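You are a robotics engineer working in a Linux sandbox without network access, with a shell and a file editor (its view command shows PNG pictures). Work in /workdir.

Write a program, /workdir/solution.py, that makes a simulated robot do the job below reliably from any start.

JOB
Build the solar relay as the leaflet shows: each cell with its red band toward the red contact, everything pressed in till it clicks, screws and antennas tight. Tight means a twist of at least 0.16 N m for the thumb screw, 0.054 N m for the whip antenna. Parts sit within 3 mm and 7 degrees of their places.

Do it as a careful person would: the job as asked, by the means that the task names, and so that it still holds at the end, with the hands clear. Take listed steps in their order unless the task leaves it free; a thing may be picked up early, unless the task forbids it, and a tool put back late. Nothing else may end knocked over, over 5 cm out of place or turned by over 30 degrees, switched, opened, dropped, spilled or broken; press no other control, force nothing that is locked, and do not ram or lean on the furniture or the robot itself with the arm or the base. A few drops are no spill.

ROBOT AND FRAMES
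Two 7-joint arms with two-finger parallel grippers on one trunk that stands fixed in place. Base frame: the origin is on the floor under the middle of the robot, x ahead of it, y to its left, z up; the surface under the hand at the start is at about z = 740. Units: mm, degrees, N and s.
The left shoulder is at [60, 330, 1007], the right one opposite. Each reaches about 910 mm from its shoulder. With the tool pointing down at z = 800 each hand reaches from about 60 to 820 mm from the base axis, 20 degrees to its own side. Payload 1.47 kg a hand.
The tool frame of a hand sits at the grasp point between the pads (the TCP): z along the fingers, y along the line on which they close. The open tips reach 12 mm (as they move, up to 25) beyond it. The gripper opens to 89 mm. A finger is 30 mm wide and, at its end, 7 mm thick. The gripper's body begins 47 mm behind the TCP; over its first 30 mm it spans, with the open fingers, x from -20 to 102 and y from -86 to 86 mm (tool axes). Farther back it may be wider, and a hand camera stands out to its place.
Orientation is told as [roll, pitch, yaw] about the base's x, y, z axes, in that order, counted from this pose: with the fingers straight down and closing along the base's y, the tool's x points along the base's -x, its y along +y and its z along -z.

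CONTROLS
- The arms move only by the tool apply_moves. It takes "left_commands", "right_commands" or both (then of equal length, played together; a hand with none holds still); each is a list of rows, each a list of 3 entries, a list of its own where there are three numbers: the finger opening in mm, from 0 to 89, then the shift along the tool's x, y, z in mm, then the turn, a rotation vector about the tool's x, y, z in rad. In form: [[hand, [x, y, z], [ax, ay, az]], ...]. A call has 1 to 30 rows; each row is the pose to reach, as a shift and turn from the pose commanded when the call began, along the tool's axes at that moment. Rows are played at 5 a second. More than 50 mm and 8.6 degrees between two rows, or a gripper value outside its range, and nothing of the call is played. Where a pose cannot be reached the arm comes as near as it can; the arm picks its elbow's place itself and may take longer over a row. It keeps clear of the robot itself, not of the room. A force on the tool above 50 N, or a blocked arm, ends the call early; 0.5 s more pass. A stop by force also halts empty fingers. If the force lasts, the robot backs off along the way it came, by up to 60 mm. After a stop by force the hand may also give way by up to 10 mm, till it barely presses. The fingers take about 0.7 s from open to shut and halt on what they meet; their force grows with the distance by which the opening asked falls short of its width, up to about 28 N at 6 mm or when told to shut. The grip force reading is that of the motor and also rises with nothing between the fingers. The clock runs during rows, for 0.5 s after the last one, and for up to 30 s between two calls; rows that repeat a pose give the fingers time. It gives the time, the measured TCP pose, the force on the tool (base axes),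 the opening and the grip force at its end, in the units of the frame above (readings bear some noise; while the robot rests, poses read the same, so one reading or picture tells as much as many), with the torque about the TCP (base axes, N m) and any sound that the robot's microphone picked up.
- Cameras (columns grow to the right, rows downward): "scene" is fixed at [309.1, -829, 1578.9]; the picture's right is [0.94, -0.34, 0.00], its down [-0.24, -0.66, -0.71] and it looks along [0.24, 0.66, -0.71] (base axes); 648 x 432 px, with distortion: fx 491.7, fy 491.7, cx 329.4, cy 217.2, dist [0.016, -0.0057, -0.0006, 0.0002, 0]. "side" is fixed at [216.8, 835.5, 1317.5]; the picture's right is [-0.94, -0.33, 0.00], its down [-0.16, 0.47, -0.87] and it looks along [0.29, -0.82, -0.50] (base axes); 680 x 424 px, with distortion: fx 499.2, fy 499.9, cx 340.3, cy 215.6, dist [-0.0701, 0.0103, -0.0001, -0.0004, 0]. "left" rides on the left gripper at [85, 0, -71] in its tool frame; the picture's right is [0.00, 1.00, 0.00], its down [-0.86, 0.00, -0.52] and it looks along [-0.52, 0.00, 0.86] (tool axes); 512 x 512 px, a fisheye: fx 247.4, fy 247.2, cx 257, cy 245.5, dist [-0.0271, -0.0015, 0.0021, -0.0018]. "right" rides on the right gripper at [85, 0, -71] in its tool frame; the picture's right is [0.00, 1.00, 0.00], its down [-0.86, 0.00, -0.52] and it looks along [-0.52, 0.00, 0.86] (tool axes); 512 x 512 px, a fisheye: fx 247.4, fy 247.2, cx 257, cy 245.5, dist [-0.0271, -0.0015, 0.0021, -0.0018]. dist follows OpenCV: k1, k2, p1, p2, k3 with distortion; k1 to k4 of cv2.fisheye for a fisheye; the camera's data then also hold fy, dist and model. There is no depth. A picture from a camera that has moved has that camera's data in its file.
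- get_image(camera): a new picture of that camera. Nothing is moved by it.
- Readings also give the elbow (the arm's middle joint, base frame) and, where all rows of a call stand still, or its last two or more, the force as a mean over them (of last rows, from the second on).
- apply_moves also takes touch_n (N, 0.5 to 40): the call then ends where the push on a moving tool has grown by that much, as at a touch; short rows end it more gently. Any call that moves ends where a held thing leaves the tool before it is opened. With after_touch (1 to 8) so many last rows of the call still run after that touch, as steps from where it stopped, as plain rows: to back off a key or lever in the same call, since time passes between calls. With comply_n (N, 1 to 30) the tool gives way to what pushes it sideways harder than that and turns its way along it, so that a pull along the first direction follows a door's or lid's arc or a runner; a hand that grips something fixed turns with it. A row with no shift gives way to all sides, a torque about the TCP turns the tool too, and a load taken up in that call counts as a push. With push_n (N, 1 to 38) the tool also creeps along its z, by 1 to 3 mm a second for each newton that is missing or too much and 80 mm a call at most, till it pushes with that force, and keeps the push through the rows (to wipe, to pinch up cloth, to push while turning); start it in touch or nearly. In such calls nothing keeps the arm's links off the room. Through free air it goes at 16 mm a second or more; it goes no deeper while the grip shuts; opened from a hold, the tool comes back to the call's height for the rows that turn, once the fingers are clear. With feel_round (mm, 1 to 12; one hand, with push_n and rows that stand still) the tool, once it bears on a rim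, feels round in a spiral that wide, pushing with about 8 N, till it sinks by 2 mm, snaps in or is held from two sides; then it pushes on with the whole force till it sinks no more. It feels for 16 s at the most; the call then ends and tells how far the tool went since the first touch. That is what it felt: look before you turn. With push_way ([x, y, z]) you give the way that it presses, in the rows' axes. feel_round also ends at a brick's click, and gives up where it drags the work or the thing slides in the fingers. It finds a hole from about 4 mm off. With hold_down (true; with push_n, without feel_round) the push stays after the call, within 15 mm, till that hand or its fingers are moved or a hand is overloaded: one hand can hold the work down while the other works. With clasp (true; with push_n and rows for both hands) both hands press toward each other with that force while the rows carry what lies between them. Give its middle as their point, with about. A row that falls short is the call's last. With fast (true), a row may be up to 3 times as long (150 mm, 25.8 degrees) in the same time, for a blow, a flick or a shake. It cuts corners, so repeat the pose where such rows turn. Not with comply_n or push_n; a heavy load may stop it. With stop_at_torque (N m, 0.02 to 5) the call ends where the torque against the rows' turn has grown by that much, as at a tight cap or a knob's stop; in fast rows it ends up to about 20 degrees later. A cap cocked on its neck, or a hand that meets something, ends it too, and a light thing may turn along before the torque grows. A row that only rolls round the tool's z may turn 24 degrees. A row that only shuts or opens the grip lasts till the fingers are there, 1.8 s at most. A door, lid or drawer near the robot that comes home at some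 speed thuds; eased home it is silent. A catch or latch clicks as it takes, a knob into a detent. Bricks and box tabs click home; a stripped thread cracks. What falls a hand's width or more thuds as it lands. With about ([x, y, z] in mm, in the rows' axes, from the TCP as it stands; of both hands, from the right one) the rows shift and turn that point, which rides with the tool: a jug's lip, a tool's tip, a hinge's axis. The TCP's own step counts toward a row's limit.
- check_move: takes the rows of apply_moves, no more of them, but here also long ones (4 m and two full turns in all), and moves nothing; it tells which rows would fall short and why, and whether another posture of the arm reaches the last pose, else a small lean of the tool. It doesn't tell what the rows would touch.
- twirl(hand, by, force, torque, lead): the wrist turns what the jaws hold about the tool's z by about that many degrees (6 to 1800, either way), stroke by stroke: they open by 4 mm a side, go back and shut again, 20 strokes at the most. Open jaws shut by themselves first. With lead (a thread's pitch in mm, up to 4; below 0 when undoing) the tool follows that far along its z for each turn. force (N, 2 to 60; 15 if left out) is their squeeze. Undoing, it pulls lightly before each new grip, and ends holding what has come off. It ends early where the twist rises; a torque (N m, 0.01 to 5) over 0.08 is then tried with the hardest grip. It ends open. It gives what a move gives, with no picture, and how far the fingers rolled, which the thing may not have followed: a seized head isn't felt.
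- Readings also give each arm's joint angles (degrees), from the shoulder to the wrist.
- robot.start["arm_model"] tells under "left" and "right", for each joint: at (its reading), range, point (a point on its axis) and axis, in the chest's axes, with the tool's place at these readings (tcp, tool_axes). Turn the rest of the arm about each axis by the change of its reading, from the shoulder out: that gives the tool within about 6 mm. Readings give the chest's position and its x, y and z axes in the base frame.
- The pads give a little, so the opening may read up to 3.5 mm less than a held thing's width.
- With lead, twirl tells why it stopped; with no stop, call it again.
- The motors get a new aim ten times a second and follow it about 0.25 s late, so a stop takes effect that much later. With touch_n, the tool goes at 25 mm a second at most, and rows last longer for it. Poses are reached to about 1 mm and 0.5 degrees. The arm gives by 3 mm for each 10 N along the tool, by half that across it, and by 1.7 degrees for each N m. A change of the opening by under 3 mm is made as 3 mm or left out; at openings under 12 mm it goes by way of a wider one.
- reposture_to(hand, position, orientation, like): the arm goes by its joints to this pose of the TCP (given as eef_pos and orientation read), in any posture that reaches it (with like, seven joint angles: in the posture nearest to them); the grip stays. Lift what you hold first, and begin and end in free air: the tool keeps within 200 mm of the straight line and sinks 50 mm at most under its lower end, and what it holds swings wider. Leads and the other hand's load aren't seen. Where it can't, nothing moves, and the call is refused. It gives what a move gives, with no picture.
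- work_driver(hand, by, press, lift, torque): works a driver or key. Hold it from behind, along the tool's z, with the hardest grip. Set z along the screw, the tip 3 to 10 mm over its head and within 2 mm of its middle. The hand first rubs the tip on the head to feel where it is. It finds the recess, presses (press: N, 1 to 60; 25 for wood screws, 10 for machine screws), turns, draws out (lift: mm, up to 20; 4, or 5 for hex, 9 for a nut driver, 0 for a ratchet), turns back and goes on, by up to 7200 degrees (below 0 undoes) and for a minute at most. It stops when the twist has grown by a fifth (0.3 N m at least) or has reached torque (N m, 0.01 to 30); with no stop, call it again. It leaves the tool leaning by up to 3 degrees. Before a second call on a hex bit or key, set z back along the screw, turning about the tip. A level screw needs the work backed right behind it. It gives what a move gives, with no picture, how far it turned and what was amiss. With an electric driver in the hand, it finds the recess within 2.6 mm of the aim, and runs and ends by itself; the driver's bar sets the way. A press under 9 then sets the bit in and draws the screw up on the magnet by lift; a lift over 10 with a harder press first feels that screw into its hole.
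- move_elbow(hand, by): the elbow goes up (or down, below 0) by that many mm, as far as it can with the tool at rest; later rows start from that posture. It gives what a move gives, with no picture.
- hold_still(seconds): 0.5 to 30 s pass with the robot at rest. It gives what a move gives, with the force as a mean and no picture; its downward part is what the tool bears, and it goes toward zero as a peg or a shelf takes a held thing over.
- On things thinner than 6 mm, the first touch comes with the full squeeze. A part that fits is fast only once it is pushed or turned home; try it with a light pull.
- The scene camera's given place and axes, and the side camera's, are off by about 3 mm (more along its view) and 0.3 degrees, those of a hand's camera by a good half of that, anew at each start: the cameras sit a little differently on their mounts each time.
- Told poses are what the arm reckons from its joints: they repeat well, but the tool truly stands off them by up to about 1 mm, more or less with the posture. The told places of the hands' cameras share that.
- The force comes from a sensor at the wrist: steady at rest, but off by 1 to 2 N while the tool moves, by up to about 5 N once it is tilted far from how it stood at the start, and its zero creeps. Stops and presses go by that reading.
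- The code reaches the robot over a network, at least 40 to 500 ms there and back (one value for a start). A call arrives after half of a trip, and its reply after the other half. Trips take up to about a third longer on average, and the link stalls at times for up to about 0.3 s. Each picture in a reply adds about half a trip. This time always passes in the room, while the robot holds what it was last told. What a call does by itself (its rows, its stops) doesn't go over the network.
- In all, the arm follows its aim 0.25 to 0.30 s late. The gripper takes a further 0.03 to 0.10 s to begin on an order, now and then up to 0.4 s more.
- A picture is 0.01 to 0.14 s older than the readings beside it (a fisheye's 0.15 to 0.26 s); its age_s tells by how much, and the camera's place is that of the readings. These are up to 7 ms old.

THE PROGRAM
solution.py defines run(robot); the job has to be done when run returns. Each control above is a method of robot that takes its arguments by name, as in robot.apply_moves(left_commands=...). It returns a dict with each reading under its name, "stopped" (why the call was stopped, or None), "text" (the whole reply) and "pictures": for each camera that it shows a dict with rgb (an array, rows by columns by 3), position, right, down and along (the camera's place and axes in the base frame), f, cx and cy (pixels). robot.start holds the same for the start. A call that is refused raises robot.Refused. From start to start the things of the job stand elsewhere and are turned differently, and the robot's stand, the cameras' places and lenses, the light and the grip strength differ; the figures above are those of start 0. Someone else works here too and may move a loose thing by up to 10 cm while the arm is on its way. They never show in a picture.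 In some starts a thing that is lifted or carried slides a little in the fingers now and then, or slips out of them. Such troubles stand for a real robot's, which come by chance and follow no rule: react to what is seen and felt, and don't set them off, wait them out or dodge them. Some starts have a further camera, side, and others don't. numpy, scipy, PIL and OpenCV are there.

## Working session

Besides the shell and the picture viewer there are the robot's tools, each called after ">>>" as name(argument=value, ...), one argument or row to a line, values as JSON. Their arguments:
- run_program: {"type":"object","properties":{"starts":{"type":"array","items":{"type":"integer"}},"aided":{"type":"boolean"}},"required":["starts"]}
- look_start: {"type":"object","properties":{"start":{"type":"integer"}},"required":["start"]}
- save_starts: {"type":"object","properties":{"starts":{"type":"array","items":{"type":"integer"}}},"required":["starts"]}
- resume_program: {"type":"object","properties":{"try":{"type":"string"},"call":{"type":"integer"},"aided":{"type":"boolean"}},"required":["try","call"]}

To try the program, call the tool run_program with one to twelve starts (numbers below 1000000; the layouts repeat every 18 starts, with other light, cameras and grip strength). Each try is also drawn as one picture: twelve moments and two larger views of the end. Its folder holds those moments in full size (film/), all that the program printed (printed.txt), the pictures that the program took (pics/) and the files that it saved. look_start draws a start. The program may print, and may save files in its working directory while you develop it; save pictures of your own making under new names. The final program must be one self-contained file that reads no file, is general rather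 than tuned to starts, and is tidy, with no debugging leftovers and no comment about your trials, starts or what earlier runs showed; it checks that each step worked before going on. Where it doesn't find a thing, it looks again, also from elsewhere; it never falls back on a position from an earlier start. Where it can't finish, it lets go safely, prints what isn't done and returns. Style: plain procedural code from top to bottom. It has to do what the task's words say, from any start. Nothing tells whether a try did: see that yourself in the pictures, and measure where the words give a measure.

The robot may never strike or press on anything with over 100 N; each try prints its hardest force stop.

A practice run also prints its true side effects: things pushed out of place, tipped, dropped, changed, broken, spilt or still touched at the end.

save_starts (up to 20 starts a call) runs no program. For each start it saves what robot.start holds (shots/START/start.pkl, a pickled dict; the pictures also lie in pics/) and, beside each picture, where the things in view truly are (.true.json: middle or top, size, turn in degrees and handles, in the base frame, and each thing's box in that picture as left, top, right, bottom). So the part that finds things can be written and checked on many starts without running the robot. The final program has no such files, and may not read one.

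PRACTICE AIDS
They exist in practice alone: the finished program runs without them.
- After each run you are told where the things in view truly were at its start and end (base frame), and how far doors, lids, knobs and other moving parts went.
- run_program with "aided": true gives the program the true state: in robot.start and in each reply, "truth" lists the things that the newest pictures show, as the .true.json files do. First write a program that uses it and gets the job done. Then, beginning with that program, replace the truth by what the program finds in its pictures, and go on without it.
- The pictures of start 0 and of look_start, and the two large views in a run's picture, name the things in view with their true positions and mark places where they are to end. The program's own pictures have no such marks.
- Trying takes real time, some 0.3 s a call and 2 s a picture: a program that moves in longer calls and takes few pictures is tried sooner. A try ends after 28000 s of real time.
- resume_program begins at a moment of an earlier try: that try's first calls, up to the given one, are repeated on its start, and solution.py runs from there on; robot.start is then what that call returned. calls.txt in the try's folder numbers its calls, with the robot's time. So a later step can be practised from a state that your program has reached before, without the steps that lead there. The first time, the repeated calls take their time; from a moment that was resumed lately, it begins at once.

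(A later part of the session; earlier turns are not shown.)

```bash
cd /workdir && cat src/60_plan.py
```

```text
# ---------------------------------------------------------------- choosing grasps

ACROSS_X = turn("z", 90)
PAD_SPOTS = list(itertools.product((0, -7, 7), (-1, 1, 2.5, 4, 5.5, 8, 11, 15)))
EDGE_SPOTS = list(itertools.product((0, -9, 9, -13, 13), (2, 2.5, 4, 8)))


def module_pinches(kind):
    length, width = CANS[kind][:2]
    return [(shift(0, 1.5, 14.5) @ ACROSS_X, length, (width / 2, 4), 0), (shift(0, 1.5, 14.5), width, (length / 2, 4), 0.3),
            (shift(0, 0, 8.8) @ ACROSS_X, 28, (15, 0), 2.5), (shift(0, 0, 8.8), 32, (13, 0), 2.5),
            (shift(z=3.5), PLUGS[kind][2], (6, 3), 2)]


def pinches(kind):
    """Where a part may be pinched: a frame whose y is the closing line, the width, the half sizes of the patch, a cost."""
    if kind in SOCKETS:
        return module_pinches(kind)
    return dict(
        cell=[(np.eye(4), 18, (0, 13), 0)],
        fuse=[(shift(z=17) @ ACROSS_X, 19, (2.5, 2.5), 0), (shift(z=17), 6, (9, 2.5), 0.5),
              (shift(z=10) @ ACROSS_X, 19, (2.5, 2.5), 0)],
        capsule=[(shift(z=22), 16, (0, 7), 0)],
        keeper=[(shift(z=7), 13, (13, 4), 0), (shift(z=6) @ turn("x", 90), 12, (13, 5), 1),
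                (shift(z=7) @ ACROSS_X, 62, (6, 4), 3)],
        lid=[(shift(z=40.5) @ ACROSS_X, 26, (9, 8), 0), (shift(z=40.5), 20, (12, 8), 1)],
        screw=[(shift(z=46), 23, (0, 5), 0), (shift(z=19), 5, (0, 13), 0.5), (shift(z=9), 5, (0, 8), 2.5)],
        panel=[(shift(z=14), 56, (13, 2.5), 0)],
        vent=[(shift(z=11.5), 18, (0, 4.5), 0)],
        antenna=[(shift(z=78), 9.5, (0, 14), 0), (shift(z=48), 10, (0, 14), 1.5), (shift(z=18), 13, (0, 11), 2)])[kind]


@functools.cache
def spins(kind):
    """The turns of a part that leave it as it was."""
    count = dict(cell=24, capsule=24, screw=24, vent=24, antenna=24, fuse=2, keeper=2, panel=2).get(kind, 1)
    turns = [turn("z", 360 * k / count) for k in range(count)]
    if kind == "capsule":
        turns += [spin @ shift(z=30) @ turn("x", 180) for spin in turns]
    return np.array(turns)


@functools.cache
def grasps(kind):
    """All ways to hold a part: the tool's pose in its frame, the width, a cost, and a number for the tool's bearing."""
    part = STATE["models"][kind]
    found = dict(pose=[], width=[], cost=[], bearing=[])
    bearings = itertools.product(pinches(kind), range(0, 360, 10), (0, 180) if len(spins(kind)) == 1 else (0,))
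    for bearing, ((frame, width, (length, height), cost), pitch, flip) in enumerate(bearings):
        patch = np.array([(x, 0, z) for x in np.linspace(-length, length, 5) for z in np.linspace(-height, height, 7)])
        fingers, palm = hand_points(round(width + 2))[0][::2], hand_shape(width + 2, fingers=False)
        for offset, depth in EDGE_SPOTS if kind == "fuse" else PAD_SPOTS:
            local = turn("y", pitch) @ turn("z", flip) @ DOWN @ shift(offset, 0, depth - tips(width))
            on_pad, pose = carry(inverse(local), patch), frame @ local
            share = ((np.abs(on_pad[:, 0]) < 14.8) & (on_pad[:, 2] < tips(width) - 1.2)).mean()
            if (share > 0.3 and distance(part, carry(pose, fingers)).min() > 0.7
                    and distance(palm, carry(inverse(pose), part["corners"])).min() > 2):
                worth = cost + 4 * (1 - share) ** 2 + 0.1 * abs(offset) + 0.02 * depth
                for key, value in zip(found, (pose, width, worth, bearing)):
                    found[key].append(value)
    return {key: np.array(values) for key, values in found.items()}


def crowding(maps, poses, width, gap):
    """A cost for tool poses by how near the hand comes to things, shut or opened by gap; infinite where it would touch."""
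    fingers, body = hand_points(round(width + gap))
    fingers = np.r_[fingers, hand_points(round(width))[0]]
    costs = np.full(len(poses), np.inf)
    free = np.flatnonzero(headroom(maps[0], poses, fingers[::9]) > 0.3)
    free = free[headroom(maps[1], poses[free], body[::7]) > 4]
    free = free[headroom(maps[0], poses[free], fingers) > 0.3]
    free = free[headroom(maps[1], poses[free], body) > 4]
    costs[free] = sum(cost * (headroom(maps[level], poses[free], points[::3]) < least) for level, points, least, cost in
                      ((0, fingers, 1.2, 0.7), (1, fingers, 0.3, 1.0), (2, fingers, 0.3, 0.3), (2, body, 4, 3.0)))
    return costs


def reach_costs(hand, poses, maps):
    joints, costs = postures(hand, poses)
    return np.where(arm_room(maps, hand, joints) > 15, costs, np.inf)


def approaches(hand, kind, poses, maps, chosen, gap=6, easy_lean=90, roll=45):
    """For the chosen grasps and each of these poses of the part: what it costs to have the hand there."""
    table = {key: values[chosen] for key, values in grasps(kind).items()}
    tools = (np.asarray(poses)[None] @ table["pose"][:, None]).astype(np.float32)
    wrists = tools[..., :3, 3] - 260 * tools[..., :3, 2] - STATE["arms"][hand]["point"][0]
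    possible = ((lean(tools) < 76) & (np.abs(tools[..., 2, 1]) < math.sin(math.radians(roll)))
                & (np.linalg.norm(wrists, axis=-1) < 745))
    costs = np.where(possible, lean(tools) / 40 + (lean(tools) / easy_lean) ** 2, np.inf)
    for width in np.unique(table["width"]):
        these = possible & (table["width"] == width)[:, None]
        costs[these] += crowding(maps, tools[these], width, gap)
    rows, columns = np.nonzero(np.isfinite(costs))
    if len(rows):
        _, first, back = np.unique(table["bearing"][rows] * len(poses) + columns, return_index=True, return_inverse=True)
        costs[rows, columns] += reach_costs(hand, tools[rows[first], columns[first]].astype(float), maps)[back]
    return costs


def best_approaches(hand, kind, pose, maps, **options):
    """For every grasp: the least cost of holding a part at this pose, and the spin of the part that gives it."""
    costs = approaches(hand, kind, pose @ spins(kind), maps, slice(None), **options)
    return grasps(kind)["cost"] + costs.min(1), spins(kind)[costs.argmin(1)]


def best_picks(hand, thing, maps):
    """For every grasp: the cost of picking the part up so, its spin, and how much wider the fingers come down."""
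    wide, wide_spins = best_approaches(hand, thing["kind"], thing["pose"], maps, gap=12)
    narrow, narrow_spins = best_approaches(hand, thing["kind"], thing["pose"], maps, gap=6)
    tight = narrow + 1.5 < wide
    return (np.minimum(wide, narrow + 1.5) + 0.3 * STATE["aside"][hand],
            np.where(tight[:, None, None], narrow_spins, wide_spins), np.where(tight, 6, 12))


def finger_block(poses, widths):
    """One box round both fingers for each tool pose: its middle, axes and half sizes."""
    ends = np.array([tips(width) for width in widths])
    halves = np.c_[np.full(len(widths), 16), widths / 2 + 18, np.full(len(widths), 35)]
    return poses[:, :3, 3] + (ends - 35)[:, None] * poses[:, :3, 2], poses[:, :3, :3], halves


def sharing(givers, giver_widths, takers, taker_widths):
    """For each pair of tool poses on one part: a cost for both hands holding it at once."""
    one, one_axes, one_halves = finger_block(givers, giver_widths)
    other, other_axes, other_halves = finger_block(takers, taker_widths)
    turns, offsets = np.einsum("nji,mjk->nmik", one_axes, other_axes), other[None] - one[:, None]
    gaps = np.maximum(
        np.abs(np.einsum("nji,nmj->nmi", one_axes, offsets)) - one_halves[:, None]
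        - np.einsum("nmik,mk->nmi", np.abs(turns), other_halves),
        np.abs(np.einsum("mji,nmj->nmi", other_axes, offsets)) - other_halves[None]
        - np.einsum("nmik,ni->nmk", np.abs(turns), one_halves)).max(2)
    cameras = np.linalg.norm((takers @ MOUNT)[None, :, :3, 3] - (givers @ MOUNT)[:, None, :3, 3], axis=2)
    fine = (gaps > 1.2) & (cameras > 120) & (turns[..., 2, 2] < 0.1) & (turns[..., 2, 2] > -0.8)
    return np.where(fine, 2 / np.maximum(gaps, 1) - turns[..., 2, 2], np.inf)


def grip_of(hand, kind, index, spin, gap=12):
    """A grasp to be made: the part's pose is first turned by spin, then the tool stands at pose in it."""
    return dict(hand=hand, pose=grasps(kind)["pose"][index], width=grasps(kind)["width"][index], spin=spin, gap=gap)


def endings(kind, goal, maps):
    """For each hand and grasp: the cost of getting the part to the goal once it is held so, the spin that it has
    there, and the other hand's grasp if it is passed on first."""
    table = grasps(kind)
    places = {hand: best_approaches(hand, kind, goal, maps, easy_lean=10, roll=12) for hand in HANDS}
    quarters = spins(kind)[::6 if len(spins(kind)) > 2 else 1]
    ways = {}
    for hand, other in (HANDS, HANDS[::-1]):
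        costs, turned = places[hand][0] - table["cost"], places[hand][1].copy()
        takers = [None] * len(costs)
        offers = [(index, spin) for index in np.argsort(places[other][0])[:40] for spin in quarters
                  if np.isfinite(places[other][0][index])]
        if offers:
            chosen = [index for index, _ in offers]
            passed = 3 + places[other][0][chosen] + sharing(
                table["pose"], table["width"], np.array([spin @ table["pose"][index] for index, spin in offers]),
                table["width"][chosen])
            for giver in np.flatnonzero(passed.min(1) < costs):
                index, spin = offers[passed[giver].argmin()]
                costs[giver], turned[giver] = passed[giver].min(), places[other][1][index]
                takers[giver] = grip_of(other, kind, index, spin)
        ways[hand] = dict(costs=costs, turned=turned, takers=takers)
    return ways


def free_spots(maps, radius):
    """A few places on the table with room around them, in easy reach of both hands."""
    room = cv2.distanceTransform((maps[0] < TABLE + 1).astype(np.uint8), cv2.DIST_L2, 3)
    grid = np.array(list(itertools.product(range(360, 660, 15), range(-560, 300, 15))))
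    free = room[tuple((grid - MAP_CORNER).T)] - radius
    worth = np.where(free > 20, np.minimum(free, 90) - 0.12 * np.hypot(*(grid - (440, -40)).T), -np.inf)
    spots = []
    while len(spots) < 5 and np.isfinite(worth.max()):
        spots.append(grid[worth.argmax()])
        worth[np.hypot(*(grid - spots[-1]).T) < 110] = -np.inf
    return spots


def plan_stopover(thing, goal, maps, picks, ways):
    """Ways to set a part down so that it can be taken to the goal from there, or is nearer to that."""
    kind = thing["kind"]
    table, turns = grasps(kind), spins(kind)
    stops = np.array([shift(x, y, TABLE) @ turn("z", yaw) @ rest for x, y in free_spots(maps, model(thing)["radius"])
                      for rest in rests(kind) for yaw in range(0, 360, 30 if len(turns) < 24 or abs(rest[2, 2]) < 0.9 else 360)])
    if not len(stops):
        return []
    spun = (stops[:, None] @ turns).reshape(-1, 4, 4)

    def by_stop(hand, costs, **options):
        ranked = np.argsort(costs)[:np.isfinite(costs).sum()]
        chosen = ranked[np.sort(np.unique(table["bearing"][ranked] * 100 + (table["cost"][ranked] // 0.7), return_index=True)[1])][:80]
        totals = costs[chosen, None] + approaches(hand, kind, spun, maps, chosen, roll=8, **options)
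        return chosen, totals.reshape(len(chosen), len(stops), len(turns))

    upright = (stops[:, None] @ turns)[..., 2, :3] @ goal[2, :3]
    onward = 30 + np.degrees(np.arccos(np.clip(upright.max(1), -1, 1))) / 4
    for hand in HANDS:
        totals = by_stop(hand, table["cost"] + ways[hand]["costs"], gap=12)[1]
        onward = np.minimum(onward, totals.min((0, 2), initial=np.inf))
    plans = []
    for hand in HANDS:
        costs, pick_spins, gaps = picks[hand]
        chosen, totals = by_stop(hand, costs)
        totals = totals + onward[:, None] + 3
        if np.isfinite(totals).any():
            row, stop, spin = np.unravel_index(totals.argmin(), totals.shape)
            index = chosen[row]
            plans.append(dict(cost=totals.min(), first=grip_of(hand, kind, index, pick_spins[index], gaps[index]),
                              stop=stops[stop] @ turns[spin]))
    return plans


def rough_grasps(thing):
    """Tool poses whose pads would close on a part, square to it or not: poses, widths and costs."""
    part = model(thing)
    points = carry(thing["pose"], np.r_[part["skin"]["points"][::2], part["edges"][:, :3]])
    sizes = np.ptp(part["corners"], axis=0)
    places = np.arange(-4, 5) * max(11, sizes.max() / 9 - 2)
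    poses, widths, costs = [], [], []
    for place in places[np.abs(places) < sizes.max() / 2 - 7]:
        centre = shift(*carry(thing["pose"], part["middle"] + place * np.eye(3)[sizes.argmax()]))
        for yaw, pitch, roll in itertools.product(range(0, 360, 15), (0, 15, 30, 42, 54, 66), (0, -9, 9)):
            frame = centre @ turn("z", yaw) @ turn("y", pitch) @ turn("x", roll) @ DOWN
            x, y, z = carry(inverse(frame), points).T
            for offset, depth in itertools.product((0, -7, 7), (-3, 0, 2.2, 4.5, 7)):
                swept, held_fast = (np.abs(x - offset) < 16.5) & (z < depth + 1), (np.abs(x - offset) < 16.5) & (z < depth - 3)
                if held_fast.sum() < 8:
                    continue
                low, high = y[swept].min(), y[swept].max()
                if 4 < high - low < 80 and y[held_fast].min() < low + 0.8 and y[held_fast].max() > high - 0.8:
                    askew = abs(x[swept & (y < low + 0.8)].mean() - x[swept & (y > high - 0.8)].mean())
                    poses.append(frame @ shift(offset, (low + high) / 2, depth - tips(high - low)))
                    widths.append(2 * math.ceil((high - low) / 2))
                    costs.append(askew / 10 + abs(roll) / 8 + pitch / 40 + abs(place) / 25 + abs(offset) / 10 - depth / 4)
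    return np.array(poses).reshape(-1, 4, 4), np.array(widths), np.array(costs)


def plan_rescue(thing, maps):
    """Ways to pinch a part that lies awkwardly, so that it can be laid down in the open."""
    poses, widths, costs = rough_grasps(thing)
    for width in np.unique(widths):
        costs[widths == width] += crowding(maps, poses[widths == width], width, 7)
    poses, widths, costs = (values[np.isfinite(costs)] for values in (poses, widths, costs))
    plans = []
    for hand in HANDS:
        totals = costs + reach_costs(hand, poses, maps)
        if np.isfinite(totals).any():
            best = totals.argmin()
            plans.append(dict(cost=totals[best], first=dict(hand=hand, pose=inverse(thing["pose"]) @ poses[best],
                                                            width=widths[best], spin=np.eye(4), gap=7, rough=True)))
    return plans


def plan_carry(thing, goal):
    """The best way to take a part from where it lies towards the goal. A plan has a first grasp, and either a stop
    on the table or the spin at the goal and perhaps a second grasp."""
    kind, maps = thing["kind"], relief(standing(thing))
    picks = {hand: best_picks(hand, thing, maps) for hand in HANDS}
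    ways, plans = endings(kind, goal, maps), []
    for hand in HANDS:
        costs, pick_spins, gaps = picks[hand]
        totals = costs + ways[hand]["costs"]
        best = totals.argmin()
        if np.isfinite(totals[best]):
            plans.append(dict(cost=totals[best], first=grip_of(hand, kind, best, pick_spins[best], gaps[best]),
                              second=ways[hand]["takers"][best], turned=ways[hand]["turned"][best]))
    if all(plan["cost"] > 6 for plan in plans):
        plans += plan_stopover(thing, goal, maps, picks, ways)
    plans = plans or plan_rescue(thing, maps)
    if not plans:
        raise Trouble(f"no hand can get at the {thing['name']}")
    return min(plans, key=lambda plan: plan["cost"])


def meeting(thing, grip):
    """A pose of a held part, low over the table, at which the other hand can take it so."""
    maps, giver = relief(standing()), thing["hand"]
    tools = {giver: inverse(thing["hold"]), grip["hand"]: grip["pose"]}
    left, right = tools["left"][:3, 2], tools["right"][:3, 2]
    own = np.eye(4)
    own[:3, 1], own[:3, 2] = unit(right - left), -unit(right + left)
    own[:3, 0], own[:3, 3] = np.cross(own[:3, 1], own[:3, 2]), model(thing)["middle"]
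    places = list(itertools.product((400, 460, 520), (-80, 0, 80), (70, 110, 160, 220), (-30, 0, 30), (0, -25)))
    poses = np.array([shift(x, y, TABLE + z) @ turn("z", yaw) @ turn("y", tilt) @ inverse(own) for x, y, z, yaw, tilt in places])
    costs = np.array([z / 60 + abs(yaw) / 60 + abs(y) / 300 for _, y, z, yaw, _ in places])
    costs += (above(maps[2], poses[:, None, :3, 3] * [1, 1, 0] + (TABLE + 1) * UP) < 0)
    for hand, pose in tools.items():
        for back in (0, 60):
            joints, awkward = postures(hand, poses @ pose @ shift(z=-back))
            room = np.minimum(headroom(maps[2], poses @ pose @ shift(z=-back), np.concatenate(hand_points(40))),
                              arm_room(maps, hand, joints))
            costs += np.where(room > 22, awkward, np.inf)
    if np.isinf(costs.min()):
        raise Trouble("the hands find no place to meet")
    return poses[costs.argmin()]
```

```bash
cd /workdir && cat src/70_steps.py src/80_job.py dev.py ex.py
```

```text
# ---------------------------------------------------------------- handling parts

def along(pose, way, length):
    return shift(*(length * way)) @ pose


def press(hand, newtons, way=-UP, rows=4, **options):
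    move(hand, tool(hand), rest=rows, push_n=newtons, push_way=(way @ tool(hand)[:3, :3]).tolist(), **options)


def ease(hand):
    """Takes a push off along the line in which the arm has given, so that the work isn't dragged."""
    if np.linalg.norm(force(hand)) > 4:
        poses, places, axes = chain(hand, np.array([STATE["now"][hand + "_joint angles"]]))
        levers = np.cross(axes[0], poses[0, :3, 3] - places[0])
        before = tool(hand)
        press(hand, 1, -unit(levers[:, 2] * [1, 1, 1.5, 1.5, 1.5, 2, 2] @ levers))
        rep(hand, "eased " + short(unit(levers[:, 2] * [1, 1, 1.5, 1.5, 1.5, 2, 2] @ levers) * 10), before)


def touch_down(hand, goal):
    move(hand, goal, step=2, touch_n=2)


def close_on(thing, grip, pose, way):
    """Brings the open fingers round a part along a way, and shuts them."""
    hand, goal = grip["hand"], pose @ grip["pose"]
    settle(hand, along(goal, way, -14))
    move(hand, goal, step=3, touch_n=4)
    rep(hand, "down", goal)
    if (goal[:3, 3] - tool(hand)[:3, 3]) @ way > 3:
        glide(hand, along(goal, way, -30), step=10)
        raise Trouble(f"the fingers met something on their way to the {thing['kind']}")
    set_grip(hand, 0)
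    rep(hand, "shut", goal)
    if opening(hand) < 2 or not grip.get("rough") and abs(opening(hand) - grip["width"]) > 4:
        set_grip(hand, grip["width"] + grip["gap"])
        glide(hand, along(goal, way, -30), step=10)
        raise Trouble(f"the fingers missed the {thing['kind']}")
    off = untwist(inverse(tool(hand)) @ goal) * [1, 0, 1, 0, 1, 0]
    thing.update(hand=hand, width=opening(hand), hold=twist(off) @ inverse(grip["pose"]))


def side_view(hand, pose, length=65):
    """A tool pose near the given one, from which the camera sees the same spot from elsewhere."""
    steps = [-length * unit(pose[:3, 0] * [1, 1, 0]), length * pose[:3, 1], -length * pose[:3, 1], -40 * pose[:3, 2], 10 * UP]
    poses = np.array([shift(*(step * [1, 1, 0] + 28 * UP)) @ pose for step in steps])
    maps, points = relief(standing()), travel_points(hand)
    for each, cost in zip(poses, reach_costs(hand, poses, maps)):
        if np.isfinite(cost) and headroom(maps[1], between(pose, each, 10), points).min() > 4:
            return each
    return pose


def fetch(thing, grip):
    """Picks a part up, unless a close look shows that it lies otherwise than the grasp was planned for."""
    hand, planned = grip["hand"], thing["pose"] @ grip["spin"]
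    thing["pose"] = planned
    set_grip(hand, grip["width"] + grip["gap"])
    hover = lifted(planned @ grip["pose"], 40)
    travel(hand, side_view(hand, hover))
    views = [look(hand)]
    glide(hand, hover)
    views.append(look(hand))
    thing["pose"] = grounded(thing, locate(thing, views))
    note("found", views[0], moved_by(thing, planned, thing["pose"]), error_of(thing))
    goal, maps = (thing["pose"] @ grip["pose"])[None], relief(standing(thing))
    length, angle = apart(planned @ grip["pose"], goal[0])
    if length > 8 or angle > 12 or np.isinf(crowding(maps, lifted(goal, 0.7), grip["width"], grip["gap"]) + postures(hand, goal)[1]):
        return False
    close_on(thing, grip, thing["pose"], -UP)
    move(hand, lifted(tool(hand), 22), step=10)
    return True


def hand_over(thing, grip):
    giver, taker, width = thing["hand"], grip["hand"], thing["width"]
    thing["hold"] = thing["hold"] @ grip["spin"]
    travel(giver, meeting(thing, grip) @ inverse(thing["hold"]))
    check_hold(thing, look(giver))
    set_grip(taker, grip["width"] + grip["gap"])
    STATE["aside"][taker] = False
    pose = tool(giver) @ thing["hold"]
    go_over(taker, pose @ grip["pose"] @ shift(-30, 0, -60))
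    views = [look(taker)]
    glide(taker, pose @ grip["pose"] @ shift(z=-25), step=20)
    views.append(look(taker))
    check_load(giver)
    judge = functools.partial(rate, thing, [evidence(view, thing) for view in views])
    seen, score = climb(judge, pose[None], model(thing)["middle"], np.full(3, 1.5), np.zeros(3))
    seen, support = fit([(view, model(thing), [(hand_shape(opening(giver)), tool(giver))]) for view in views],
                        seen, [2, 2, 2, 2, 2, 2], (3, 2, 1.5))
    note("pass", views[0], moved_by(thing, pose, seen), score, support)
    close_on(thing, grip, seen, (seen @ grip["pose"])[:3, 2])
    set_grip(giver, width + 12)
    glide(giver, tool(giver) @ shift(z=-60), step=20)
    park(giver)


def let_go(thing, pose, gap=7):
    """Takes the load off the fingers, opens them and lifts them clear."""
    hand = thing["hand"]
    ease(hand)
    thing.update(hand=None, pose=pose)
    for _ in range(3):
        set_grip(hand, thing["width"] + gap)
        if opening(hand) > thing["width"] + 2.5:
            break
        move(hand, lifted(tool(hand), 1.5))
    rise = carry(pose, model(thing)["corners"])[:, 2].max() - carry(tool(hand), [0, 0, tips(opening(hand))])[2]
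    move(hand, lifted(tool(hand), max(rise, 0) + 22), step=12)


def put(thing, stop):
    """Sets a held part down on the table."""
    hand = thing["hand"]
    travel(hand, lifted(stop @ inverse(thing["hold"]), 25))
    check_hold(thing, look(hand))
    goal = stop @ inverse(thing["hold"])
    glide(hand, lifted(goal, 8), step=12)
    move(hand, lifted(goal, -4), step=1.5, touch_n=2.5)
    rep(hand, "put", goal)
    let_go(thing, stop, 12)


def lay_down(thing):
    """Sets a held part down in the open, the same way up as it is held."""
    hand, maps = thing["hand"], relief(standing())
    pose = tool(hand) @ thing["hold"]
    low = min(carry(pose, model(thing)["corners"])[:, 2].min(), carry(tool(hand), travel_points(hand))[:, 2].min() - 1)
    stops = np.array([shift(x, y, TABLE - low) @ turn("z", yaw) @ shift(*-carry(pose, model(thing)["middle"])[:2]) @ pose
                      for x, y in free_spots(maps, model(thing)["radius"]) for yaw in range(0, 360, 30)]).reshape(-1, 4, 4)
    goals = stops @ inverse(thing["hold"])
    costs = reach_costs(hand, goals, maps) + crowding(maps, goals, thing["width"], 12) + np.arange(len(goals)) / 30
    if np.isinf(costs.min(initial=np.inf)):
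        raise Trouble(f"there is no room to set the {thing['kind']} down")
    goal = goals[costs.argmin()]
    travel(hand, lifted(goal, 15))
    move(hand, lifted(goal, -6), step=1.5, touch_n=2.5)
    let_go(thing, stops[costs.argmin()], 12)


def take_up(thing, seat):
    """Gets a part into the hand that is to fit it; gives the seat as it is spun for that."""
    for _ in range(8):
        if thing["pose"] is None:
            find_again(thing)
        thing["pose"] = grounded(thing, thing["pose"])
        plan = plan_carry(thing, STATE["things"]["case0"]["pose"] @ seat)
        note_plan(thing, plan)
        if not fetch(thing, plan["first"]):
            continue
        if "turned" in plan:
            if plan["second"]:
                hand_over(thing, plan["second"])
            return seat @ plan["turned"]
        if "stop" in plan:
            put(thing, plan["stop"])
        else:
            lay_down(thing)
        thing.update(last=thing["pose"], pose=thing["pose"] if "stop" in plan else None)
    raise Trouble(f"the {thing['kind']} does not come to lie well")


def line_up(thing, seat):
    """Brings a held part to just over its seat; gives the tool's pose with the part home."""
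    hand, case = thing["hand"], STATE["things"]["case0"]
    rise = -headroom(relief([case])[1], case["pose"] @ seat, model(thing)["edges"][:, :3])[0]
    views = []
    for _ in range(2):
        goal = lifted(case["pose"] @ seat @ inverse(thing["hold"]), rise + 6)
        if views:
            go_over(hand, goal)
        else:
            travel(hand, side_view(hand, lifted(goal, 15), 30 + 0.7 * model(thing)["radius"]))
        views.append(look(hand))
        check_load(hand)
        check_hold(thing, views[-1])
        locate_case(views)
    goal = case["pose"] @ seat @ inverse(thing["hold"])
    settle(hand, lifted(goal, rise + 3))
    rep(hand, "over", goal)
    return goal


# ---------------------------------------------------------------- fitting parts

TWISTS = dict(screw=0.21, antenna=0.075)
LOOSE_FITS = ("capsule", "lid")


def height(hand, goal):
    return tool(hand)[2, 3] - goal[2, 3]


def clicked():
    return "snap" in STATE["heard"] or "click" in STATE["heard"]


def enter(thing, goal, newtons, mouth):
    """Feels a part into the mouth of its seat, which it has found once it is that near home or sinks when pushed."""
    hand = thing["hand"]
    STATE["heard"] = ""
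    touch_down(hand, lifted(goal, -3))
    rep(hand, "touch", goal)
    first = height(hand, goal)
    for options in (dict(comply_n=1.5), dict(feel_round=3.5)):
        press(hand, newtons, **options)
        rep(hand, "enter", goal)
        if clicked() or height(hand, goal) < max(mouth, first - 0.9):
            return
    raise Trouble(f"the {thing['kind']} does not find its seat")


def press_top(thing, hand):
    """Presses a part home with the shut fingers."""
    top = np.r_[middle(thing)[:2], carry(thing["pose"], model(thing)["corners"])[:, 2].max()]
    set_grip(hand, 0)
    goal = shift(*top - carry(tool(hand), [0, 0, tips(0)])) @ tool(hand)
    settle(hand, lifted(goal, 14))
    touch_down(hand, lifted(goal, -2))
    rep(hand, "top touch", goal)
    for newtons in (20, 38):
        if not clicked():
            press(hand, newtons, comply_n=1.5)
            rep(hand, f"top {newtons}", goal)
    if not clicked():
        move(hand, lifted(tool(hand), -2.5), step=1, rest=2)
        rep(hand, "top more", goal)
    left = height(hand, goal)
    ease(hand)
    glide(hand, lifted(goal, 30), step=12)
    if not clicked() and left > 0.8:
        lose(thing, "does not go home")


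def push_in(thing, seat, goal):
    hand, case, loose = thing["hand"], STATE["things"]["case0"], thing["kind"] in LOOSE_FITS
    enter(thing, goal, 12, 3.2)
    for newtons in () if loose else (25, 38):
        if not clicked() and height(hand, goal) > -3:
            press(hand, newtons, comply_n=1.5)
            rep(hand, f"{newtons} N", goal)
    ease(hand)
    case["pose"] = shift(*(tool(hand) - goal)[:2, 3]) @ case["pose"]
    let_go(thing, case["pose"] @ seat)
    if not loose and not clicked():
        press_top(thing, hand)


def screw_in(thing, seat, goal):
    hand, case, kind = thing["hand"], STATE["things"]["case0"], thing["kind"]
    enter(thing, goal, 5, 20 if kind == "screw" else 7)
    touch_down(hand, goal)
    rep(hand, "thread", goal)
    pose = shift(*(tool(hand) - goal)[:3, 3]) @ case["pose"] @ seat
    print("   hold", six(thing["hold"] @ DOWN))
    if kind == "screw":
        let_go(thing, pose)
        grips = np.array([pose @ turn("z", yaw) @ shift(z=41) @ DOWN @ shift(z=-tips(23)) for yaw in range(0, 360, 15)])
        joints, costs = postures(hand, grips)
        grip = grips[np.argmin(costs + np.abs(joints[:, 6]) / 100)]
        set_grip(hand, 33)
        travel(hand, lifted(grip, 22))
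        settle(hand, grip)
        set_grip(hand, 0)
        rep(hand, "regrip", grip)
    thing.update(hand=None, pose=case["pose"] @ seat)
    checkpoint(thing["name"] + "_twirl")
    before = tool(hand)
    for _ in range(3):
        reply = order("twirl", hand=hand, by=1800, force=15, torque=TWISTS[kind], lead=2)
        rep(hand, "twirled", before)
        print("     ", error_of(thing), reply[hand + "_torque"], reply["stopped"], [key for key in reply if not key.startswith(HANDS)])
        if reply["stopped"] or "stop" in reply["text"].replace("stops so far", ""):
            break
    STATE["grip"][hand] = opening(hand)
    glide(hand, lifted(tool(hand), 50), step=12)


def confirm(thing, hand):
    """Looks whether a part has stayed at its seat."""
    view = look(hand)
    poses = np.array([shift(*step) @ thing["pose"] for step in itertools.product(np.arange(-2, 2.1), repeat=3)])
    score = rate(thing, [evidence(view, thing, thing["pose"])], poses).max()
    note("seen", view, score, error_of(thing))
    if score < 0.4:
        lose(thing, "has not stayed at its seat")


def build_in(thing, seat):
    """Makes a part that is home one thing with the case."""
    case, solids = STATE["things"]["case0"], model(STATE["things"]["case0"])["solids"]
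    if thing["kind"] == "lid":
        solids = [solid for solid in solids if (np.abs(solid["top"][:, :2]).max(0) > (94, 59)).any()]
    case["kind"] = "case with " + thing["name"]
    STATE["models"][case["kind"]] = model_of(solids + [moved(solid, seat) for solid in model(thing)["solids"]])
    del STATE["things"][thing["name"]]


def recover():
    """Takes the hands up out of the work, and has them set down what they hold."""
    for hand in HANDS:
        if not STATE["aside"][hand]:
            move(hand, lifted(tool(hand), 30), step=10)
    if STATE["things"]["case0"]["pose"] is None:
        find_again(STATE["things"]["case0"])
    for hand in HANDS:
        thing = held(hand)
        if thing is not None:
            lay_down(thing)
            thing.update(last=thing["pose"], pose=None)


def fit_part(kind, seat):
    for attempt in range(STATE.get("attempts", 3)):
        try:
            if attempt:
                recover()
            thing = next(thing for thing in STATE["things"].values() if thing["kind"] == kind)
            turned = take_up(thing, seat)
            hand, goal = thing["hand"], line_up(thing, turned)
            STATE.update(goal=goal, turned=turned); checkpoint(thing["name"] + "_over")
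            (screw_in if kind in TWISTS else push_in)(thing, turned, goal)
            confirm(thing, hand)
            return build_in(thing, seat)
        except Trouble as trouble:
            print("TROUBLE", trouble)
    raise Trouble(f"the {kind} could not be fitted")


import pickle, time
RESUME=None
KIND={'relay case':'case','drying capsule':'capsule','relay lid':'lid','radio module':'radio','position module':'position','charger module':'charger','sensor module':'sensor','lithium cell':'cell','fuse':'fuse','cell keeper':'keeper','thumb screw':'screw','vent cap':'vent','solar panel':'panel','whip antenna':'antenna'}
def truthpose(t):
    k=KIND[t['name']]; m=STATE['models'][k]; R=turn('z',t['yaw'])
    if k=='cell': R=R@turn('x',-90)
    elif t['tilt']>60: R=R@(turn('x',90) if k=='fuse' else turn('y',-90))
    return shift(*t['centre'])@R@shift(*-m['middle'])
def six(T):
    s=untwist(T); return np.r_[s[:3],np.degrees(s[3:])].round(1)
def moved_by(thing,a,b):
    c=shift(*carry(a,model(thing)['middle'])); return six(inverse(c)@b@inverse(a)@c)
def error_of(th):
    c=[t for t in STATE['now'].get('truth') or [] if KIND.get(t['name'])==th['kind']]
    if not c: return ''
    t=min(c,key=lambda t:np.linalg.norm(middle(th)-t['centre'])); P=truthpose(t)
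    return f"ERR {(middle(th)-t['centre']).round(1)} {min(apart(th['pose']@s,P)[1] for s in spins(th['kind'])):.0f} tilt {t['tilt']}"
def short(x): return ' '.join(f'{v:.1f}' for v in x).join('[]').replace('-0.0','0').replace('0.0','0') if isinstance(x,(np.ndarray,list)) else f'{x:.2f}' if isinstance(x,float) else str(x)
def note(tag,view,*a): print('  ',tag,view.get('n'),*map(short,a))
def note_plan(th,p):
    g=p['first']; STATE['tag']=th['name']
    print(th['name'],g['hand'],f"cost {p['cost']:.1f} lean {lean(th['pose']@g['spin']@g['pose']):.0f} w {g['width']}",'ROUGH' if g.get('rough') else 'STOP' if 'stop' in p else 'PASS' if p['second'] else '','t',STATE['now']['time'],'call',STATE.get('calls'))
def odd(r):
    return [l for l in r['text'].split('\n') if not l.startswith(('left_','right_','chest','time','taken','stops so far')) and 'joints allow' not in l]
_order=order
def order(control,**a):
    STATE['calls']=STATE.get('calls',0)+1
    try: r=_order(control,**a)
    except Trouble:
        print('     REFUSED',control,{k:short(v) for k,v in a.items() if 'commands' not in k},'from',*[short(STATE['now'][h+k]) for h in HANDS for k in ('_eef_pos','_orientation','_joint angles')]); STATE['calls']-=0; raise
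    ls=odd(r)
    ls=[l for l in ls if 'changed by as much as was asked' not in l]
    if ls: print('     >>',control,*[l.replace('; the commanded pose is now the measured one','').replace("the commanded pose now lies on the row's line, as far along as the tool got",'').replace('(the readings are from after the stop)','') for l in ls])
    return r
_look=look
def look(hand):
    v=_look(hand); n=STATE['n']=STATE.get('n',0)+1
    d={k:x for k,x in v.items() if k not in ('hand','image')}; d['cast']=STATE['casts'][hand]; d['things']=STATE['things']; d['truth']=STATE['now'].get('truth'); d['tag']=STATE.get('tag'); d['built']=STATE.get('built'); d['now']={k:x for k,x in STATE['now'].items() if k.startswith(HANDS)}
    v['n']=n; pickle.dump(d,open(f'view{n:03d}.pkl','wb')); return v
_build_in=build_in
def build_in(thing,seat):
    STATE['built']=STATE.get('built',[])+[(dict(thing),seat)]; _build_in(thing,seat)
def rep(h,tag='',ref=None):
    r=STATE['now']; print('  ',tag,short(r[h+'_eef_pos'] if ref is None else tool(h)[:3,3]-ref[:3,3]),'F',short(r[h+'_force']),'open',r[h+'_opening'],'t',r['time'])
def begin0(robot):
    STATE.update(robot=robot,now=dict(robot.start),grip={h:89. for h in HANDS},aside={h:False for h in HANDS},mounts={h:MOUNT for h in HANDS},casts={h:np.ones(3,np.float32) for h in HANDS},things={},heard='')
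    read_arms(robot.start); STATE['tables']=colour_tables(); STATE['models']=all_models()
def checkpoint(tag):
    d={k:v for k,v in STATE.items() if k not in ('robot','now','models','tables')}; d['now']={k:v for k,v in STATE['now'].items() if k not in('pictures',)}
    pickle.dump(d,open(f'check_{STATE.get("calls",0):04d}_{tag}.pkl','wb'))
def rebuild(built):
    case=STATE['things']['case0']; case['kind']='case'
    for th,seat in built or []:
        if 'case with '+th['name'] in STATE['models']: case['kind']='case with '+th['name']
        else: STATE['things'][th['name']]=th; _build_in(th,seat)
def restore(robot):
    import base64,zlib
    STATE.update(pickle.loads(zlib.decompress(base64.b64decode(RESUME)))); STATE['robot']=robot; STATE['heard']=''; STATE['now']={**STATE['now'],**robot.start}
    STATE['tables']=colour_tables(); STATE['models']=all_models(); rebuild(STATE.get('built'))
def run(robot):
    if RESUME: restore(robot)
    else: begin0(robot); find_everything()
    seats=all_seats()
    for number in [n for n in STEPS if n>=STATE.get('number',0)]:
        STATE['number']=number; checkpoint(f'step{number}')
        try: fit_part(*seats[number])
        except Trouble as e:
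            print('FAILED',e)
            try: recover()
            except Trouble as e: print('FAILED to recover',e); break
    STATE['number']=18; checkpoint('end')
    print('\n'*3000)
```

```bash
cd /workdir && grep -v '^$' runs/018_start1/printed.txt | tail -120 | cut -c1-220; cat off.py
```

```text
   case 46 [0.1 0.1 0.1 0 -0.1 -0.1] 0.92 0.61
   over [0.8 0.3 38.3] F [0.6 0.4 -1.3] open 22.8 t 575.0
   touch [0.6 0.2 34.3] F [0.6 0.6 -1.0] open 22.8 t 576.8
   enter [0.9 -0.6 34.1] F [-0.2 0.2 4.6] open 22.8 t 578.7
     >> apply_moves the left tool went since the first touch: [-1.1, -0.6, -25.9] stopped in row 5 (left hand): it sank and bears again, or is held from two sides
   enter [0.1 -1.4 8.3] F [1.5 0.8 -1.5] open 22.4 t 586.3
   thread [0.1 -1.4 8.2] F [1.0 1.0 -1.0] open 22.4 t 587.7
   hold [-0.4  0.  64.7 -0.  -0.1 -0. ]
   regrip [0.3 1.0 0.4] F [1.7 2.2 -0.9] open 22.8 t 599.9
     >> twirl fingers rolled: 1080.0 strokes: 7
   twirled [0.5 -0.1 -2.0] F [0.9 0.4 -1.3] open 34.3 t 661.5
      ERR [-1.1 -0.9 -0.7] 1 tilt 0 [-0.09, 0.14, 0.0] None ['stopped', 'text', 'time', 'chest position', 'chest axes', 'stops so far', 'fingers rolled', 'strokes', 'truth', 'pictures']
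     >> twirl fingers rolled: 1080.0 strokes: 7
   twirled [0.5 2.2 -3.5] F [0.6 0.1 -1.2] open 34.3 t 731.0
      ERR [-1.1 -2.9  1.3] 0 tilt 0 [-0.05, 0.11, -0.01] None ['stopped', 'text', 'time', 'chest position', 'chest axes', 'stops so far', 'fingers rolled', 'strokes', 'truth', 'pictures']
     >> twirl fingers rolled: 21.0 strokes: 2 stopped: the twist at the wrist rose to the torque asked for
   twirled [0.5 2.4 -3.4] F [0.6 0.5 -1.0] open 33.9 t 752.9
      ERR [-1.1 -2.9  1.3] 7 tilt 0 [-0.11, 0.1, 0.0] the twist at the wrist rose to the torque asked for ['stopped', 'text', 'time', 'chest position', 'chest axes', 'stops so far', 'fingers rolled', 'strokes', 'truth', 
   seen 47 1.15 ERR [-1.1 -2.9  1.3] 7 tilt 0
panel0 left cost 0.1 lean 1 w 56  t 754.9 call 230
   found 48 [-1.1 0.7 0 -0.9 0.6 -0.6] 
   down [0 -0.2 -0.3] F [0.5 0.6 -1.1] open 67.9 t 772.7
   shut [0 -0.2 -0.4] F [0.4 0.6 -1.0] open 56.0 t 774.8
   hold 50 [0 0 -1.3 0 0 0] 1.77 1.78 0.60 
   case 50 [0.7 0.4 -0.7 0 -0.1 0.5] 0.85 0.58
   hold 51 [0 0 -0.1 0 0 0] 1.65 1.67 0.60 
   case 51 [0.1 0 0.1 0.1 0.1 0.2] 0.75 0.54
   over [-0.2 -0.1 14.2] F [0.6 0.6 -1.6] open 56.0 t 784.9
   touch [0.5 0 3.8] F [1.0 0.2 -0.6] open 56.0 t 787.2
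   enter [0.8 -0.4 3.4] F [0.9 0.3 9.0] open 56.0 t 789.4
     >> apply_moves the left tool went since the first touch: [3.1, 6.0, 0.1] stopped in row 5 (left hand): it sank and bears again, or is held from two sides
   enter [3.7 5.7 3.6] F [0.8 0.6 -0.7] open 56.0 t 796.3
TROUBLE the panel does not find its seat
panel0 left cost 0.1 lean 0 w 56  t 813.3 call 258
   found 54 [0.2 0.8 0.2 -0.7 0.6 0] 
   down [-0.3 -0.6 0.1] F [0.7 0.5 -1.1] open 67.9 t 829.9
   shut [-0.5 -0.5 0.3] F [1.0 0.3 -1.4] open 56.0 t 832.0
   hold 56 [0 0 -1.1 0 0 0] 1.80 1.80 0.58 
   case 56 [-19.8 4.9 -0.2 0 -0.1 -1.4] 0.81 0.53
   hold 57 [0 0 0 0 0 0] 1.75 1.75 0.59 
   case 57 [-11.7 -0.4 0.3 -0.1 0 0.3] 0.37 0.25
TROUBLE the case with screw1 is not where it was
panel0 left cost 0.1 lean 1 w 56  t 877.9 call 289
   found 62 [-0.9 -0.6 -0.1 -0.1 0.1 -0.3] 
   down [0.7 -0.2 0] F [0.6 0.2 -1.2] open 67.9 t 894.0
   shut [0.6 -0.2 0.1] F [0.5 0.3 -1.2] open 56.0 t 895.9
   hold 64 [0 0 -1.1 0 0 0] 1.77 1.80 0.61 
   case 64 [-1.1 -1.3 1.1 0 0 -0.1] 0.87 0.58
   hold 65 [0 0 -0.2 0 0 0] 1.69 1.72 0.61 
   case 65 [0.5 0 0.5 0.1 0.1 0.1] 0.79 0.53
   over [-0.4 0.1 14.6] F [0.6 0 -2.0] open 56.0 t 910.0
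   touch [0.3 -0.1 3.7] F [0.5 0.2 -1.3] open 56.0 t 912.5
   enter [0.7 -0.1 3.0] F [0.9 0.7 9.8] open 56.0 t 914.4
   25 N [0.6 0 2.7] F [1.2 0.1 21.5] open 56.0 t 916.4
     >> apply_moves heard: snap
   38 N [0.3 0 -6.0] F [0.3 1.4 29.5] open 56.0 t 918.4
   eased [3.2 -4.2 8.5] [0.3 -0.9 -0.5] F [-7.0 9.3 10.5] open 55.6 t 920.4
   eased [3.1 -4.1 8.5] [1.9 -2.1 -0.3] F [-3.0 5.6 5.5] open 55.6 t 922.3
   seen 66 1.63 
vent0 right cost 1.5 lean 0 w 18  t 926.2 call 315
   found 67 [0 0.2 0 0 0 6.4] ERR [ 0.4 -0.2  0. ] 3 tilt 0
   down [-0.7 -0.3 -0.3] F [0.2 1.2 0.1] open 30.1 t 951.6
   shut [-0.8 -0.2 -0.3] F [0.2 1.2 0.3] open 18.5 t 952.9
   hold 69 [0 0 -0.9 0 0 0] 1.18 1.23 0.60 ERR [ 0.3 -0.1  1.3] 3 tilt 1
   case 69 [1.7 -1.6 -0.3 0.1 -0.2 0.3] 1.13 0.62
   hold 70 [0 0 0.1 0 0 0] 1.21 1.26 0.56 ERR [0.6 0.1 0.4] 3 tilt 1
   case 70 [-0.2 0.2 0.1 0.1 0.1 -0.1] 1.12 0.55
   over [-0.4 0.1 9.4] F [0.2 1.3 0.1] open 18.5 t 964.3
   touch [0.2 -0.2 1.6] F [0 0.9 0.6] open 18.5 t 966.5
   enter [0.2 -0.1 1.3] F [-1.0 1.1 9.9] open 18.5 t 968.5
     >> apply_moves heard: snap
   25 N [-0.3 0 0.2] F [-0.6 1.1 21.3] open 18.5 t 970.4
   eased [6.0 3.7 7.1] [0.5 0.2 -0.1] F [-8.0 -4.1 11.8] open 18.5 t 972.4
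   eased [6.0 3.7 7.1] [0 0.1 0] F [-9.1 -3.1 10] open 18.5 t 974.4
   seen 71 1.32 ERR [0.2 0.6 0.1] 3 tilt 0
antenna0 right cost 0.3 lean 0 w 9.5  t 978.0 call 342
   found 72 [0.3 -0.3 0.1 0.2 -0.9 -2.0] 
   down [0.1 0.1 -0.4] F [0 1.0 0.3] open 21.3 t 999.1
   shut [0.1 0.2 0] F [0.1 1.0 0] open 9.4 t 1000.5
   hold 74 [0 0 -0.1 0 0 0] 1.24 1.29 0.60 
   case 74 [-1.2 -0.1 0.8 0.1 0.3 0] 1.21 0.66
   hold 75 [0 0 0 0 0 0] 1.20 1.25 0.60 
   case 75 [0 -0.5 -0.3 -0.2 0.2 0] 1.13 0.56
   over [-0.3 0.4 9.3] F [0.1 1.0 0.2] open 9.4 t 1012.8
   touch [-0.4 0.1 2.8] F [-1.0 0.6 0] open 9.4 t 1014.7
   enter [0.7 0.4 1.3] F [-1.1 0.5 6.3] open 9.4 t 1016.6
   thread [-0.3 0.7 1.4] F [0.2 0.9 0.3] open 9.4 t 1018.2
   hold [ 0.7  0.1 91.5 -0.   0.3 -0. ]
     >> twirl fingers rolled: 1038.0 strokes: 8 stopped: the twist at the wrist rose to the torque asked for
   twirled [-0.2 -0.5 -2.3] F [-0.3 1.1 -0.2] open 15.0 t 1093.1
       [-0.15, -0.05, -0.02] the twist at the wrist rose to the torque asked for ['stopped', 'text', 'time', 'chest position', 'chest axes', 'stops so far', 'fingers rolled', 'strokes', 'truth', 'pictures']
   seen 76 1.26 
antenna1 right cost 0.3 lean 0 w 9.5  t 1096.0 call 364
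   found 77 [1.3 -1.4 0.1 -0.3 -0.5 -2.2] 
   down [0.7 0 0.4] F [0.2 0.9 -0.3] open 21.3 t 1120.5
   shut [0.6 0 0.3] F [0.1 0.9 -0.4] open 9.4 t 1121.8
   hold 79 [0 -0.1 1.4 0 0 0] 0.80 0.82 0.41 
   case 79 [-0.3 0.6 0 0.1 -0.1 -0.3] 1.04 0.68
   hold 80 [0 -0.1 -0.3 0 0 0] 1.09 1.09 0.44 
   case 80 [0.3 0.1 -0.9 -0.1 -0.3 -0.1] 1.12 0.62
   over [-0.4 -0.4 8.8] F [0.2 1.1 -0.1] open 9.4 t 1140.5
   touch [0 -0.3 6.0] F [-0.1 1.0 0.2] open 9.4 t 1142.2
   enter [0.4 -0.2 6.0] F [-0.9 1.2 4.7] open 9.4 t 1144.1
   thread [0.5 0 6.0] F [0.3 0.8 0.1] open 9.4 t 1145.5
   hold [ 0.1 -0.2 92.9  0.  -0.1  0. ]
     >> twirl fingers rolled: 0.0 strokes: 0 stopped: the grip shut on nothing
   twirled [-0.4 -1.3 -3.5] F [0.8 1.1 0.1] open 0.0 t 1161.2
       [-0.16, 0.12, -0.02] the grip shut on nothing ['stopped', 'text', 'time', 'chest position', 'chest axes', 'stops so far', 'fingers rolled', 'strokes', 'truth', 'pictures']
   seen 81 -0.39 
TROUBLE the antenna has not stayed at its seat
antenna1 right cost 1.6 lean 0 w 9.5  t 1171.9 call 394
   found 84 [-0.2 -0.4 -5.3 0.3 0 5.5] 
   down [0.2 -0.2 -0.5] F [0.3 1.2 0.1] open 22.0 t 1197.3
   shut [0.2 -0.2 -0.4] F [0.3 1.1 0.1] open 9.4 t 1198.9
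   hold 86 [0 0 0.4 0 0 0] 0.26 0.35 0.09 
   case 86 [3.8 -16.2 0 0 0 -1.3] -0.60 0.01
TROUBLE the case with antenna0 is not where it was
TROUBLE the case with antenna0 is nowhere to be seen
FAILED the antenna could not be fitted
FAILED to recover the case with antenna0 is nowhere to be seen
import glob,pickle,time,sys
for f in sorted(glob.glob('/workdir/src/*.py')): exec(compile(open(f).read(),f,'exec'))
import meas; from meas import sheet,save
STATE['tables']=colour_tables()
def mk(c,opening=None,gain=1):
    v={k:c[k] for k in ('f','fy','cx','cy','dist')}; v['camera']=meas.campose(c); v['image']=(c['rgb']*gain).astype(np.float32)
    v['tool']=c['tool']; v['opening']=c['opening']; v['hand']=(hand_shape(c['opening']),c['tool']); return v
def draw(view,model,pose,s=4,reach=3,screens=(),size=None,gam=.7):
    f=match_edges(view,model,pose,reach,list(screens))
    c=pixels(view,carry(inverse(view['camera'])@pose,model['corners'])); lo=np.clip(c.min(0)-8,0,500).astype(int); hi=np.clip(c.max(0)+8,10,511).astype(int)
    if size:
        m=(lo+hi)//2; r=max(hi-lo)//2; s=size/(2*r); lo=m-r; hi=m+r
    im=cv2.warpAffine(view['image'],np.array([[s,0,-lo[0]*s],[0,s,-lo[1]*s]],float),(size,size) if size else tuple(((hi-lo)*s).astype(int)),flags=cv2.INTER_CUBIC)
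    im=(255*(np.clip(im,0,255)/255)**gam).astype(np.uint8)
    for p,t,w in zip(f['places'],f['targets'],f['weights']):
        a,b=((p-lo)*s*16).astype(int),((t-lo)*s*16).astype(int)
        if w>.1: cv2.line(im,tuple(a),tuple(b),(0,255,0),1,cv2.LINE_AA,4)
        cv2.circle(im,tuple(a),14,(255,0,255),-1,cv2.LINE_AA,4)
    return im
def dims(views,model,pose,which=None,reach=3,poses=None):
    poses=poses or [pose]*len(views)
    F=[match_edges(v,model,p,reach,[]) for v,p in zip(views,poses)]
    for i,so in enumerate(model['solids']):
        if which and i not in which: continue
        c=np.r_[so['foot'],so['top']]; lo,hi=c.min(0),c.max(0)
        def res(x):
            out=[]
            for f,p in zip(F,poses):
                m=f['solid']==i; t=(f['points'][m]-lo)/(hi-lo)
                if so['flat']: t[:,2]=1
                g={k:f[k][m] for k in ('targets','normals')}; g['view']=f['view']; g['points']=f['points'][m]+(1-t)*x[:3]+t*x[3:]
                out.append(misses(g,inverse(f['view']['camera'])@p))
            return np.concatenate(out)
        w=np.concatenate([f['weights'][f['solid']==i] for f in F])
        if w.sum()<1: continue
        x=adjust(res,w,np.zeros(6),np.full(6,1.5),1.5); x=adjust(res,w,x,np.full(6,1.5),.8); a,b=lo+x[:3],hi+x[3:]
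        print(f"{i:2d} {NAMES[so['colour']]:6s} mid {(a+b)[0]/2:6.1f} {(a+b)[1]/2:6.1f} size {(b-a)[0]:5.1f} {(b-a)[1]:5.1f} z {a[2]:5.1f} {b[2]:5.1f} | d {x.round(1)} w {w.sum():.0f}")
def colours(views,model,pose):
    out={}
    for v in views:
        seen=inverse(v['camera'])@pose; sk=model['skin']; k=np.argmax(SIGHTS@unit(inverse(seen)[:3,3]-model['middle']))
        P=carry(seen,sk['points']); m=(sk['shown'][k]>.3*sk['shown'].max())&~covered(v,P,[v['hand']])
        if not m.any(): continue
        for c,p in zip(sk['colours'][m],sample(v['image'],pixels(v,P[m]))): out.setdefault(c,[]).append(p)
    for c,p in out.items():
        p=np.array(p); p=p[np.argsort(p.sum(1))]; n=len(p)
        print('   ',NAMES[c],n,[p[int(n*a):int(n*b)+1].mean(0).round().astype(int).tolist() for a,b in ((.05,.2),(.4,.6),(.8,.95))],'fit',STATE['tables'][c,bins(p)].mean().round(2))
def allviews(run='006_start0',pat='*'):
    return {f.split('/')[-1][:-4]:mk(meas.L(f.split('/')[-1][:-4],run)) for f in sorted(glob.glob(f'runs/{run}/{pat}.pkl')) if 'fing' not in f}
def seeing(V,P,far=230,n=8):
    out=[]
    for k,v in V.items():
        p=carry(inverse(v['camera']),[P]); u=pixels(v,p)[0]
        if np.linalg.norm(p)<far and np.hypot(*(u-255))<215 and not covered(v,p,[v['hand']])[0]: out.append((np.linalg.norm(p),k))
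    return [V[k] for d,k in sorted(out)[:n]]
def study(V,solids,P,lee=[3,3,.01,.01,.01,8],n=6,far=230,size=250):
    m=model_of(solids,1.5); vs=seeing(V,P[:3,3],far,n+4)
    P,s=fit([(v,m,[]) for v in vs],P,lee); print('pose',P[:3,3].round(2),round(heading(P),1),P[:3,2].round(3),'support',round(s,2),len(vs))
    dims(vs,m,P); colours(vs,m,P)
    ims=[draw(v,m,P,size=size) for v in vs[:n]]
    return ims+[ims[0]*0]*(n-len(ims))
STATE['models']=all_models()
def V(run,n):
    d=pickle.load(open(glob.glob(f'/workdir/runs/{run:03d}_*/view{n:03d}.pkl')[0],'rb')) if isinstance(run,int) else pickle.load(open(f'{run}/view{n:03d}.pkl','rb'))
    d['image']=d['rgb'].astype(np.float32); d['hand']=(hand_shape(d['opening']),d['tool']); d.setdefault('loads',[]); STATE['casts']={d['side']:d['cast']}; balance(d); return d
def crop(v,P,r=60,size=300,gam=.7):
    m=pixels(v,carry(inverse(v['camera']),[P]))[0]; s=size/(2*r); lo=m-r
    im=cv2.warpAffine(v['image'],np.array([[s,0,-lo[0]*s],[0,s,-lo[1]*s]],float),(size,size),flags=cv2.INTER_CUBIC)
    return (255*(np.clip(im,0,255)/255)**gam).astype(np.uint8)
def tagged(im,t): cv2.putText(im,str(t),(3,14),0,.45,(255,255,0),1); return im
exec(open('/workdir/dev.py').read())
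def survey_of(s):
    run=glob.glob(f'/workdir/runs/01[01]_start{s}')[0]; M=pickle.load(open(run+'/mounts.pkl','rb')); r=pickle.load(open(run+'/start.pkl','rb'))
    vs=[V(run,n) for n in range(1,13)]; STATE['casts']={}; STATE['mounts']=M; read_arms(r); STATE['now']=r; STATE['aside']={h:False for h in HANDS}
    for v in vs: v['camera']=v['tool']@M[v['side']]
    for h in HANDS: find_cast(h,[v for v in vs if v['side']==h])
    T={}
    for t in r['truth']+[t for v in vs for t in v['truth']]: T[t['name'],tuple(t['centre'])]=t
    return vs,list(T.values())
LAYOUTS=list(range(15))+[16]
def load(run,s,n):
    "a view with the world as it was then"
    v=V(glob.glob(f'/workdir/runs/{run:03d}_start{s}*')[0],n); v['n']=n; STATE['things']=v['things']; STATE['now']=dict(v.get('now') or {},truth=v['truth'])
    if 'case0' in v['things']: rebuild(v.get('built'))
    return v
def incase(T):
    c=truthpose([t for t in T if t['name']=='relay case'][0])
    for t in T:
        p=carry(inverse(c),t['centre'])
        if abs(p[0])<120 and abs(p[1])<60: print('  ',t['name'],short(p),t['yaw']-heading(c),t['tilt'],t.get('foot_top_z'))
```

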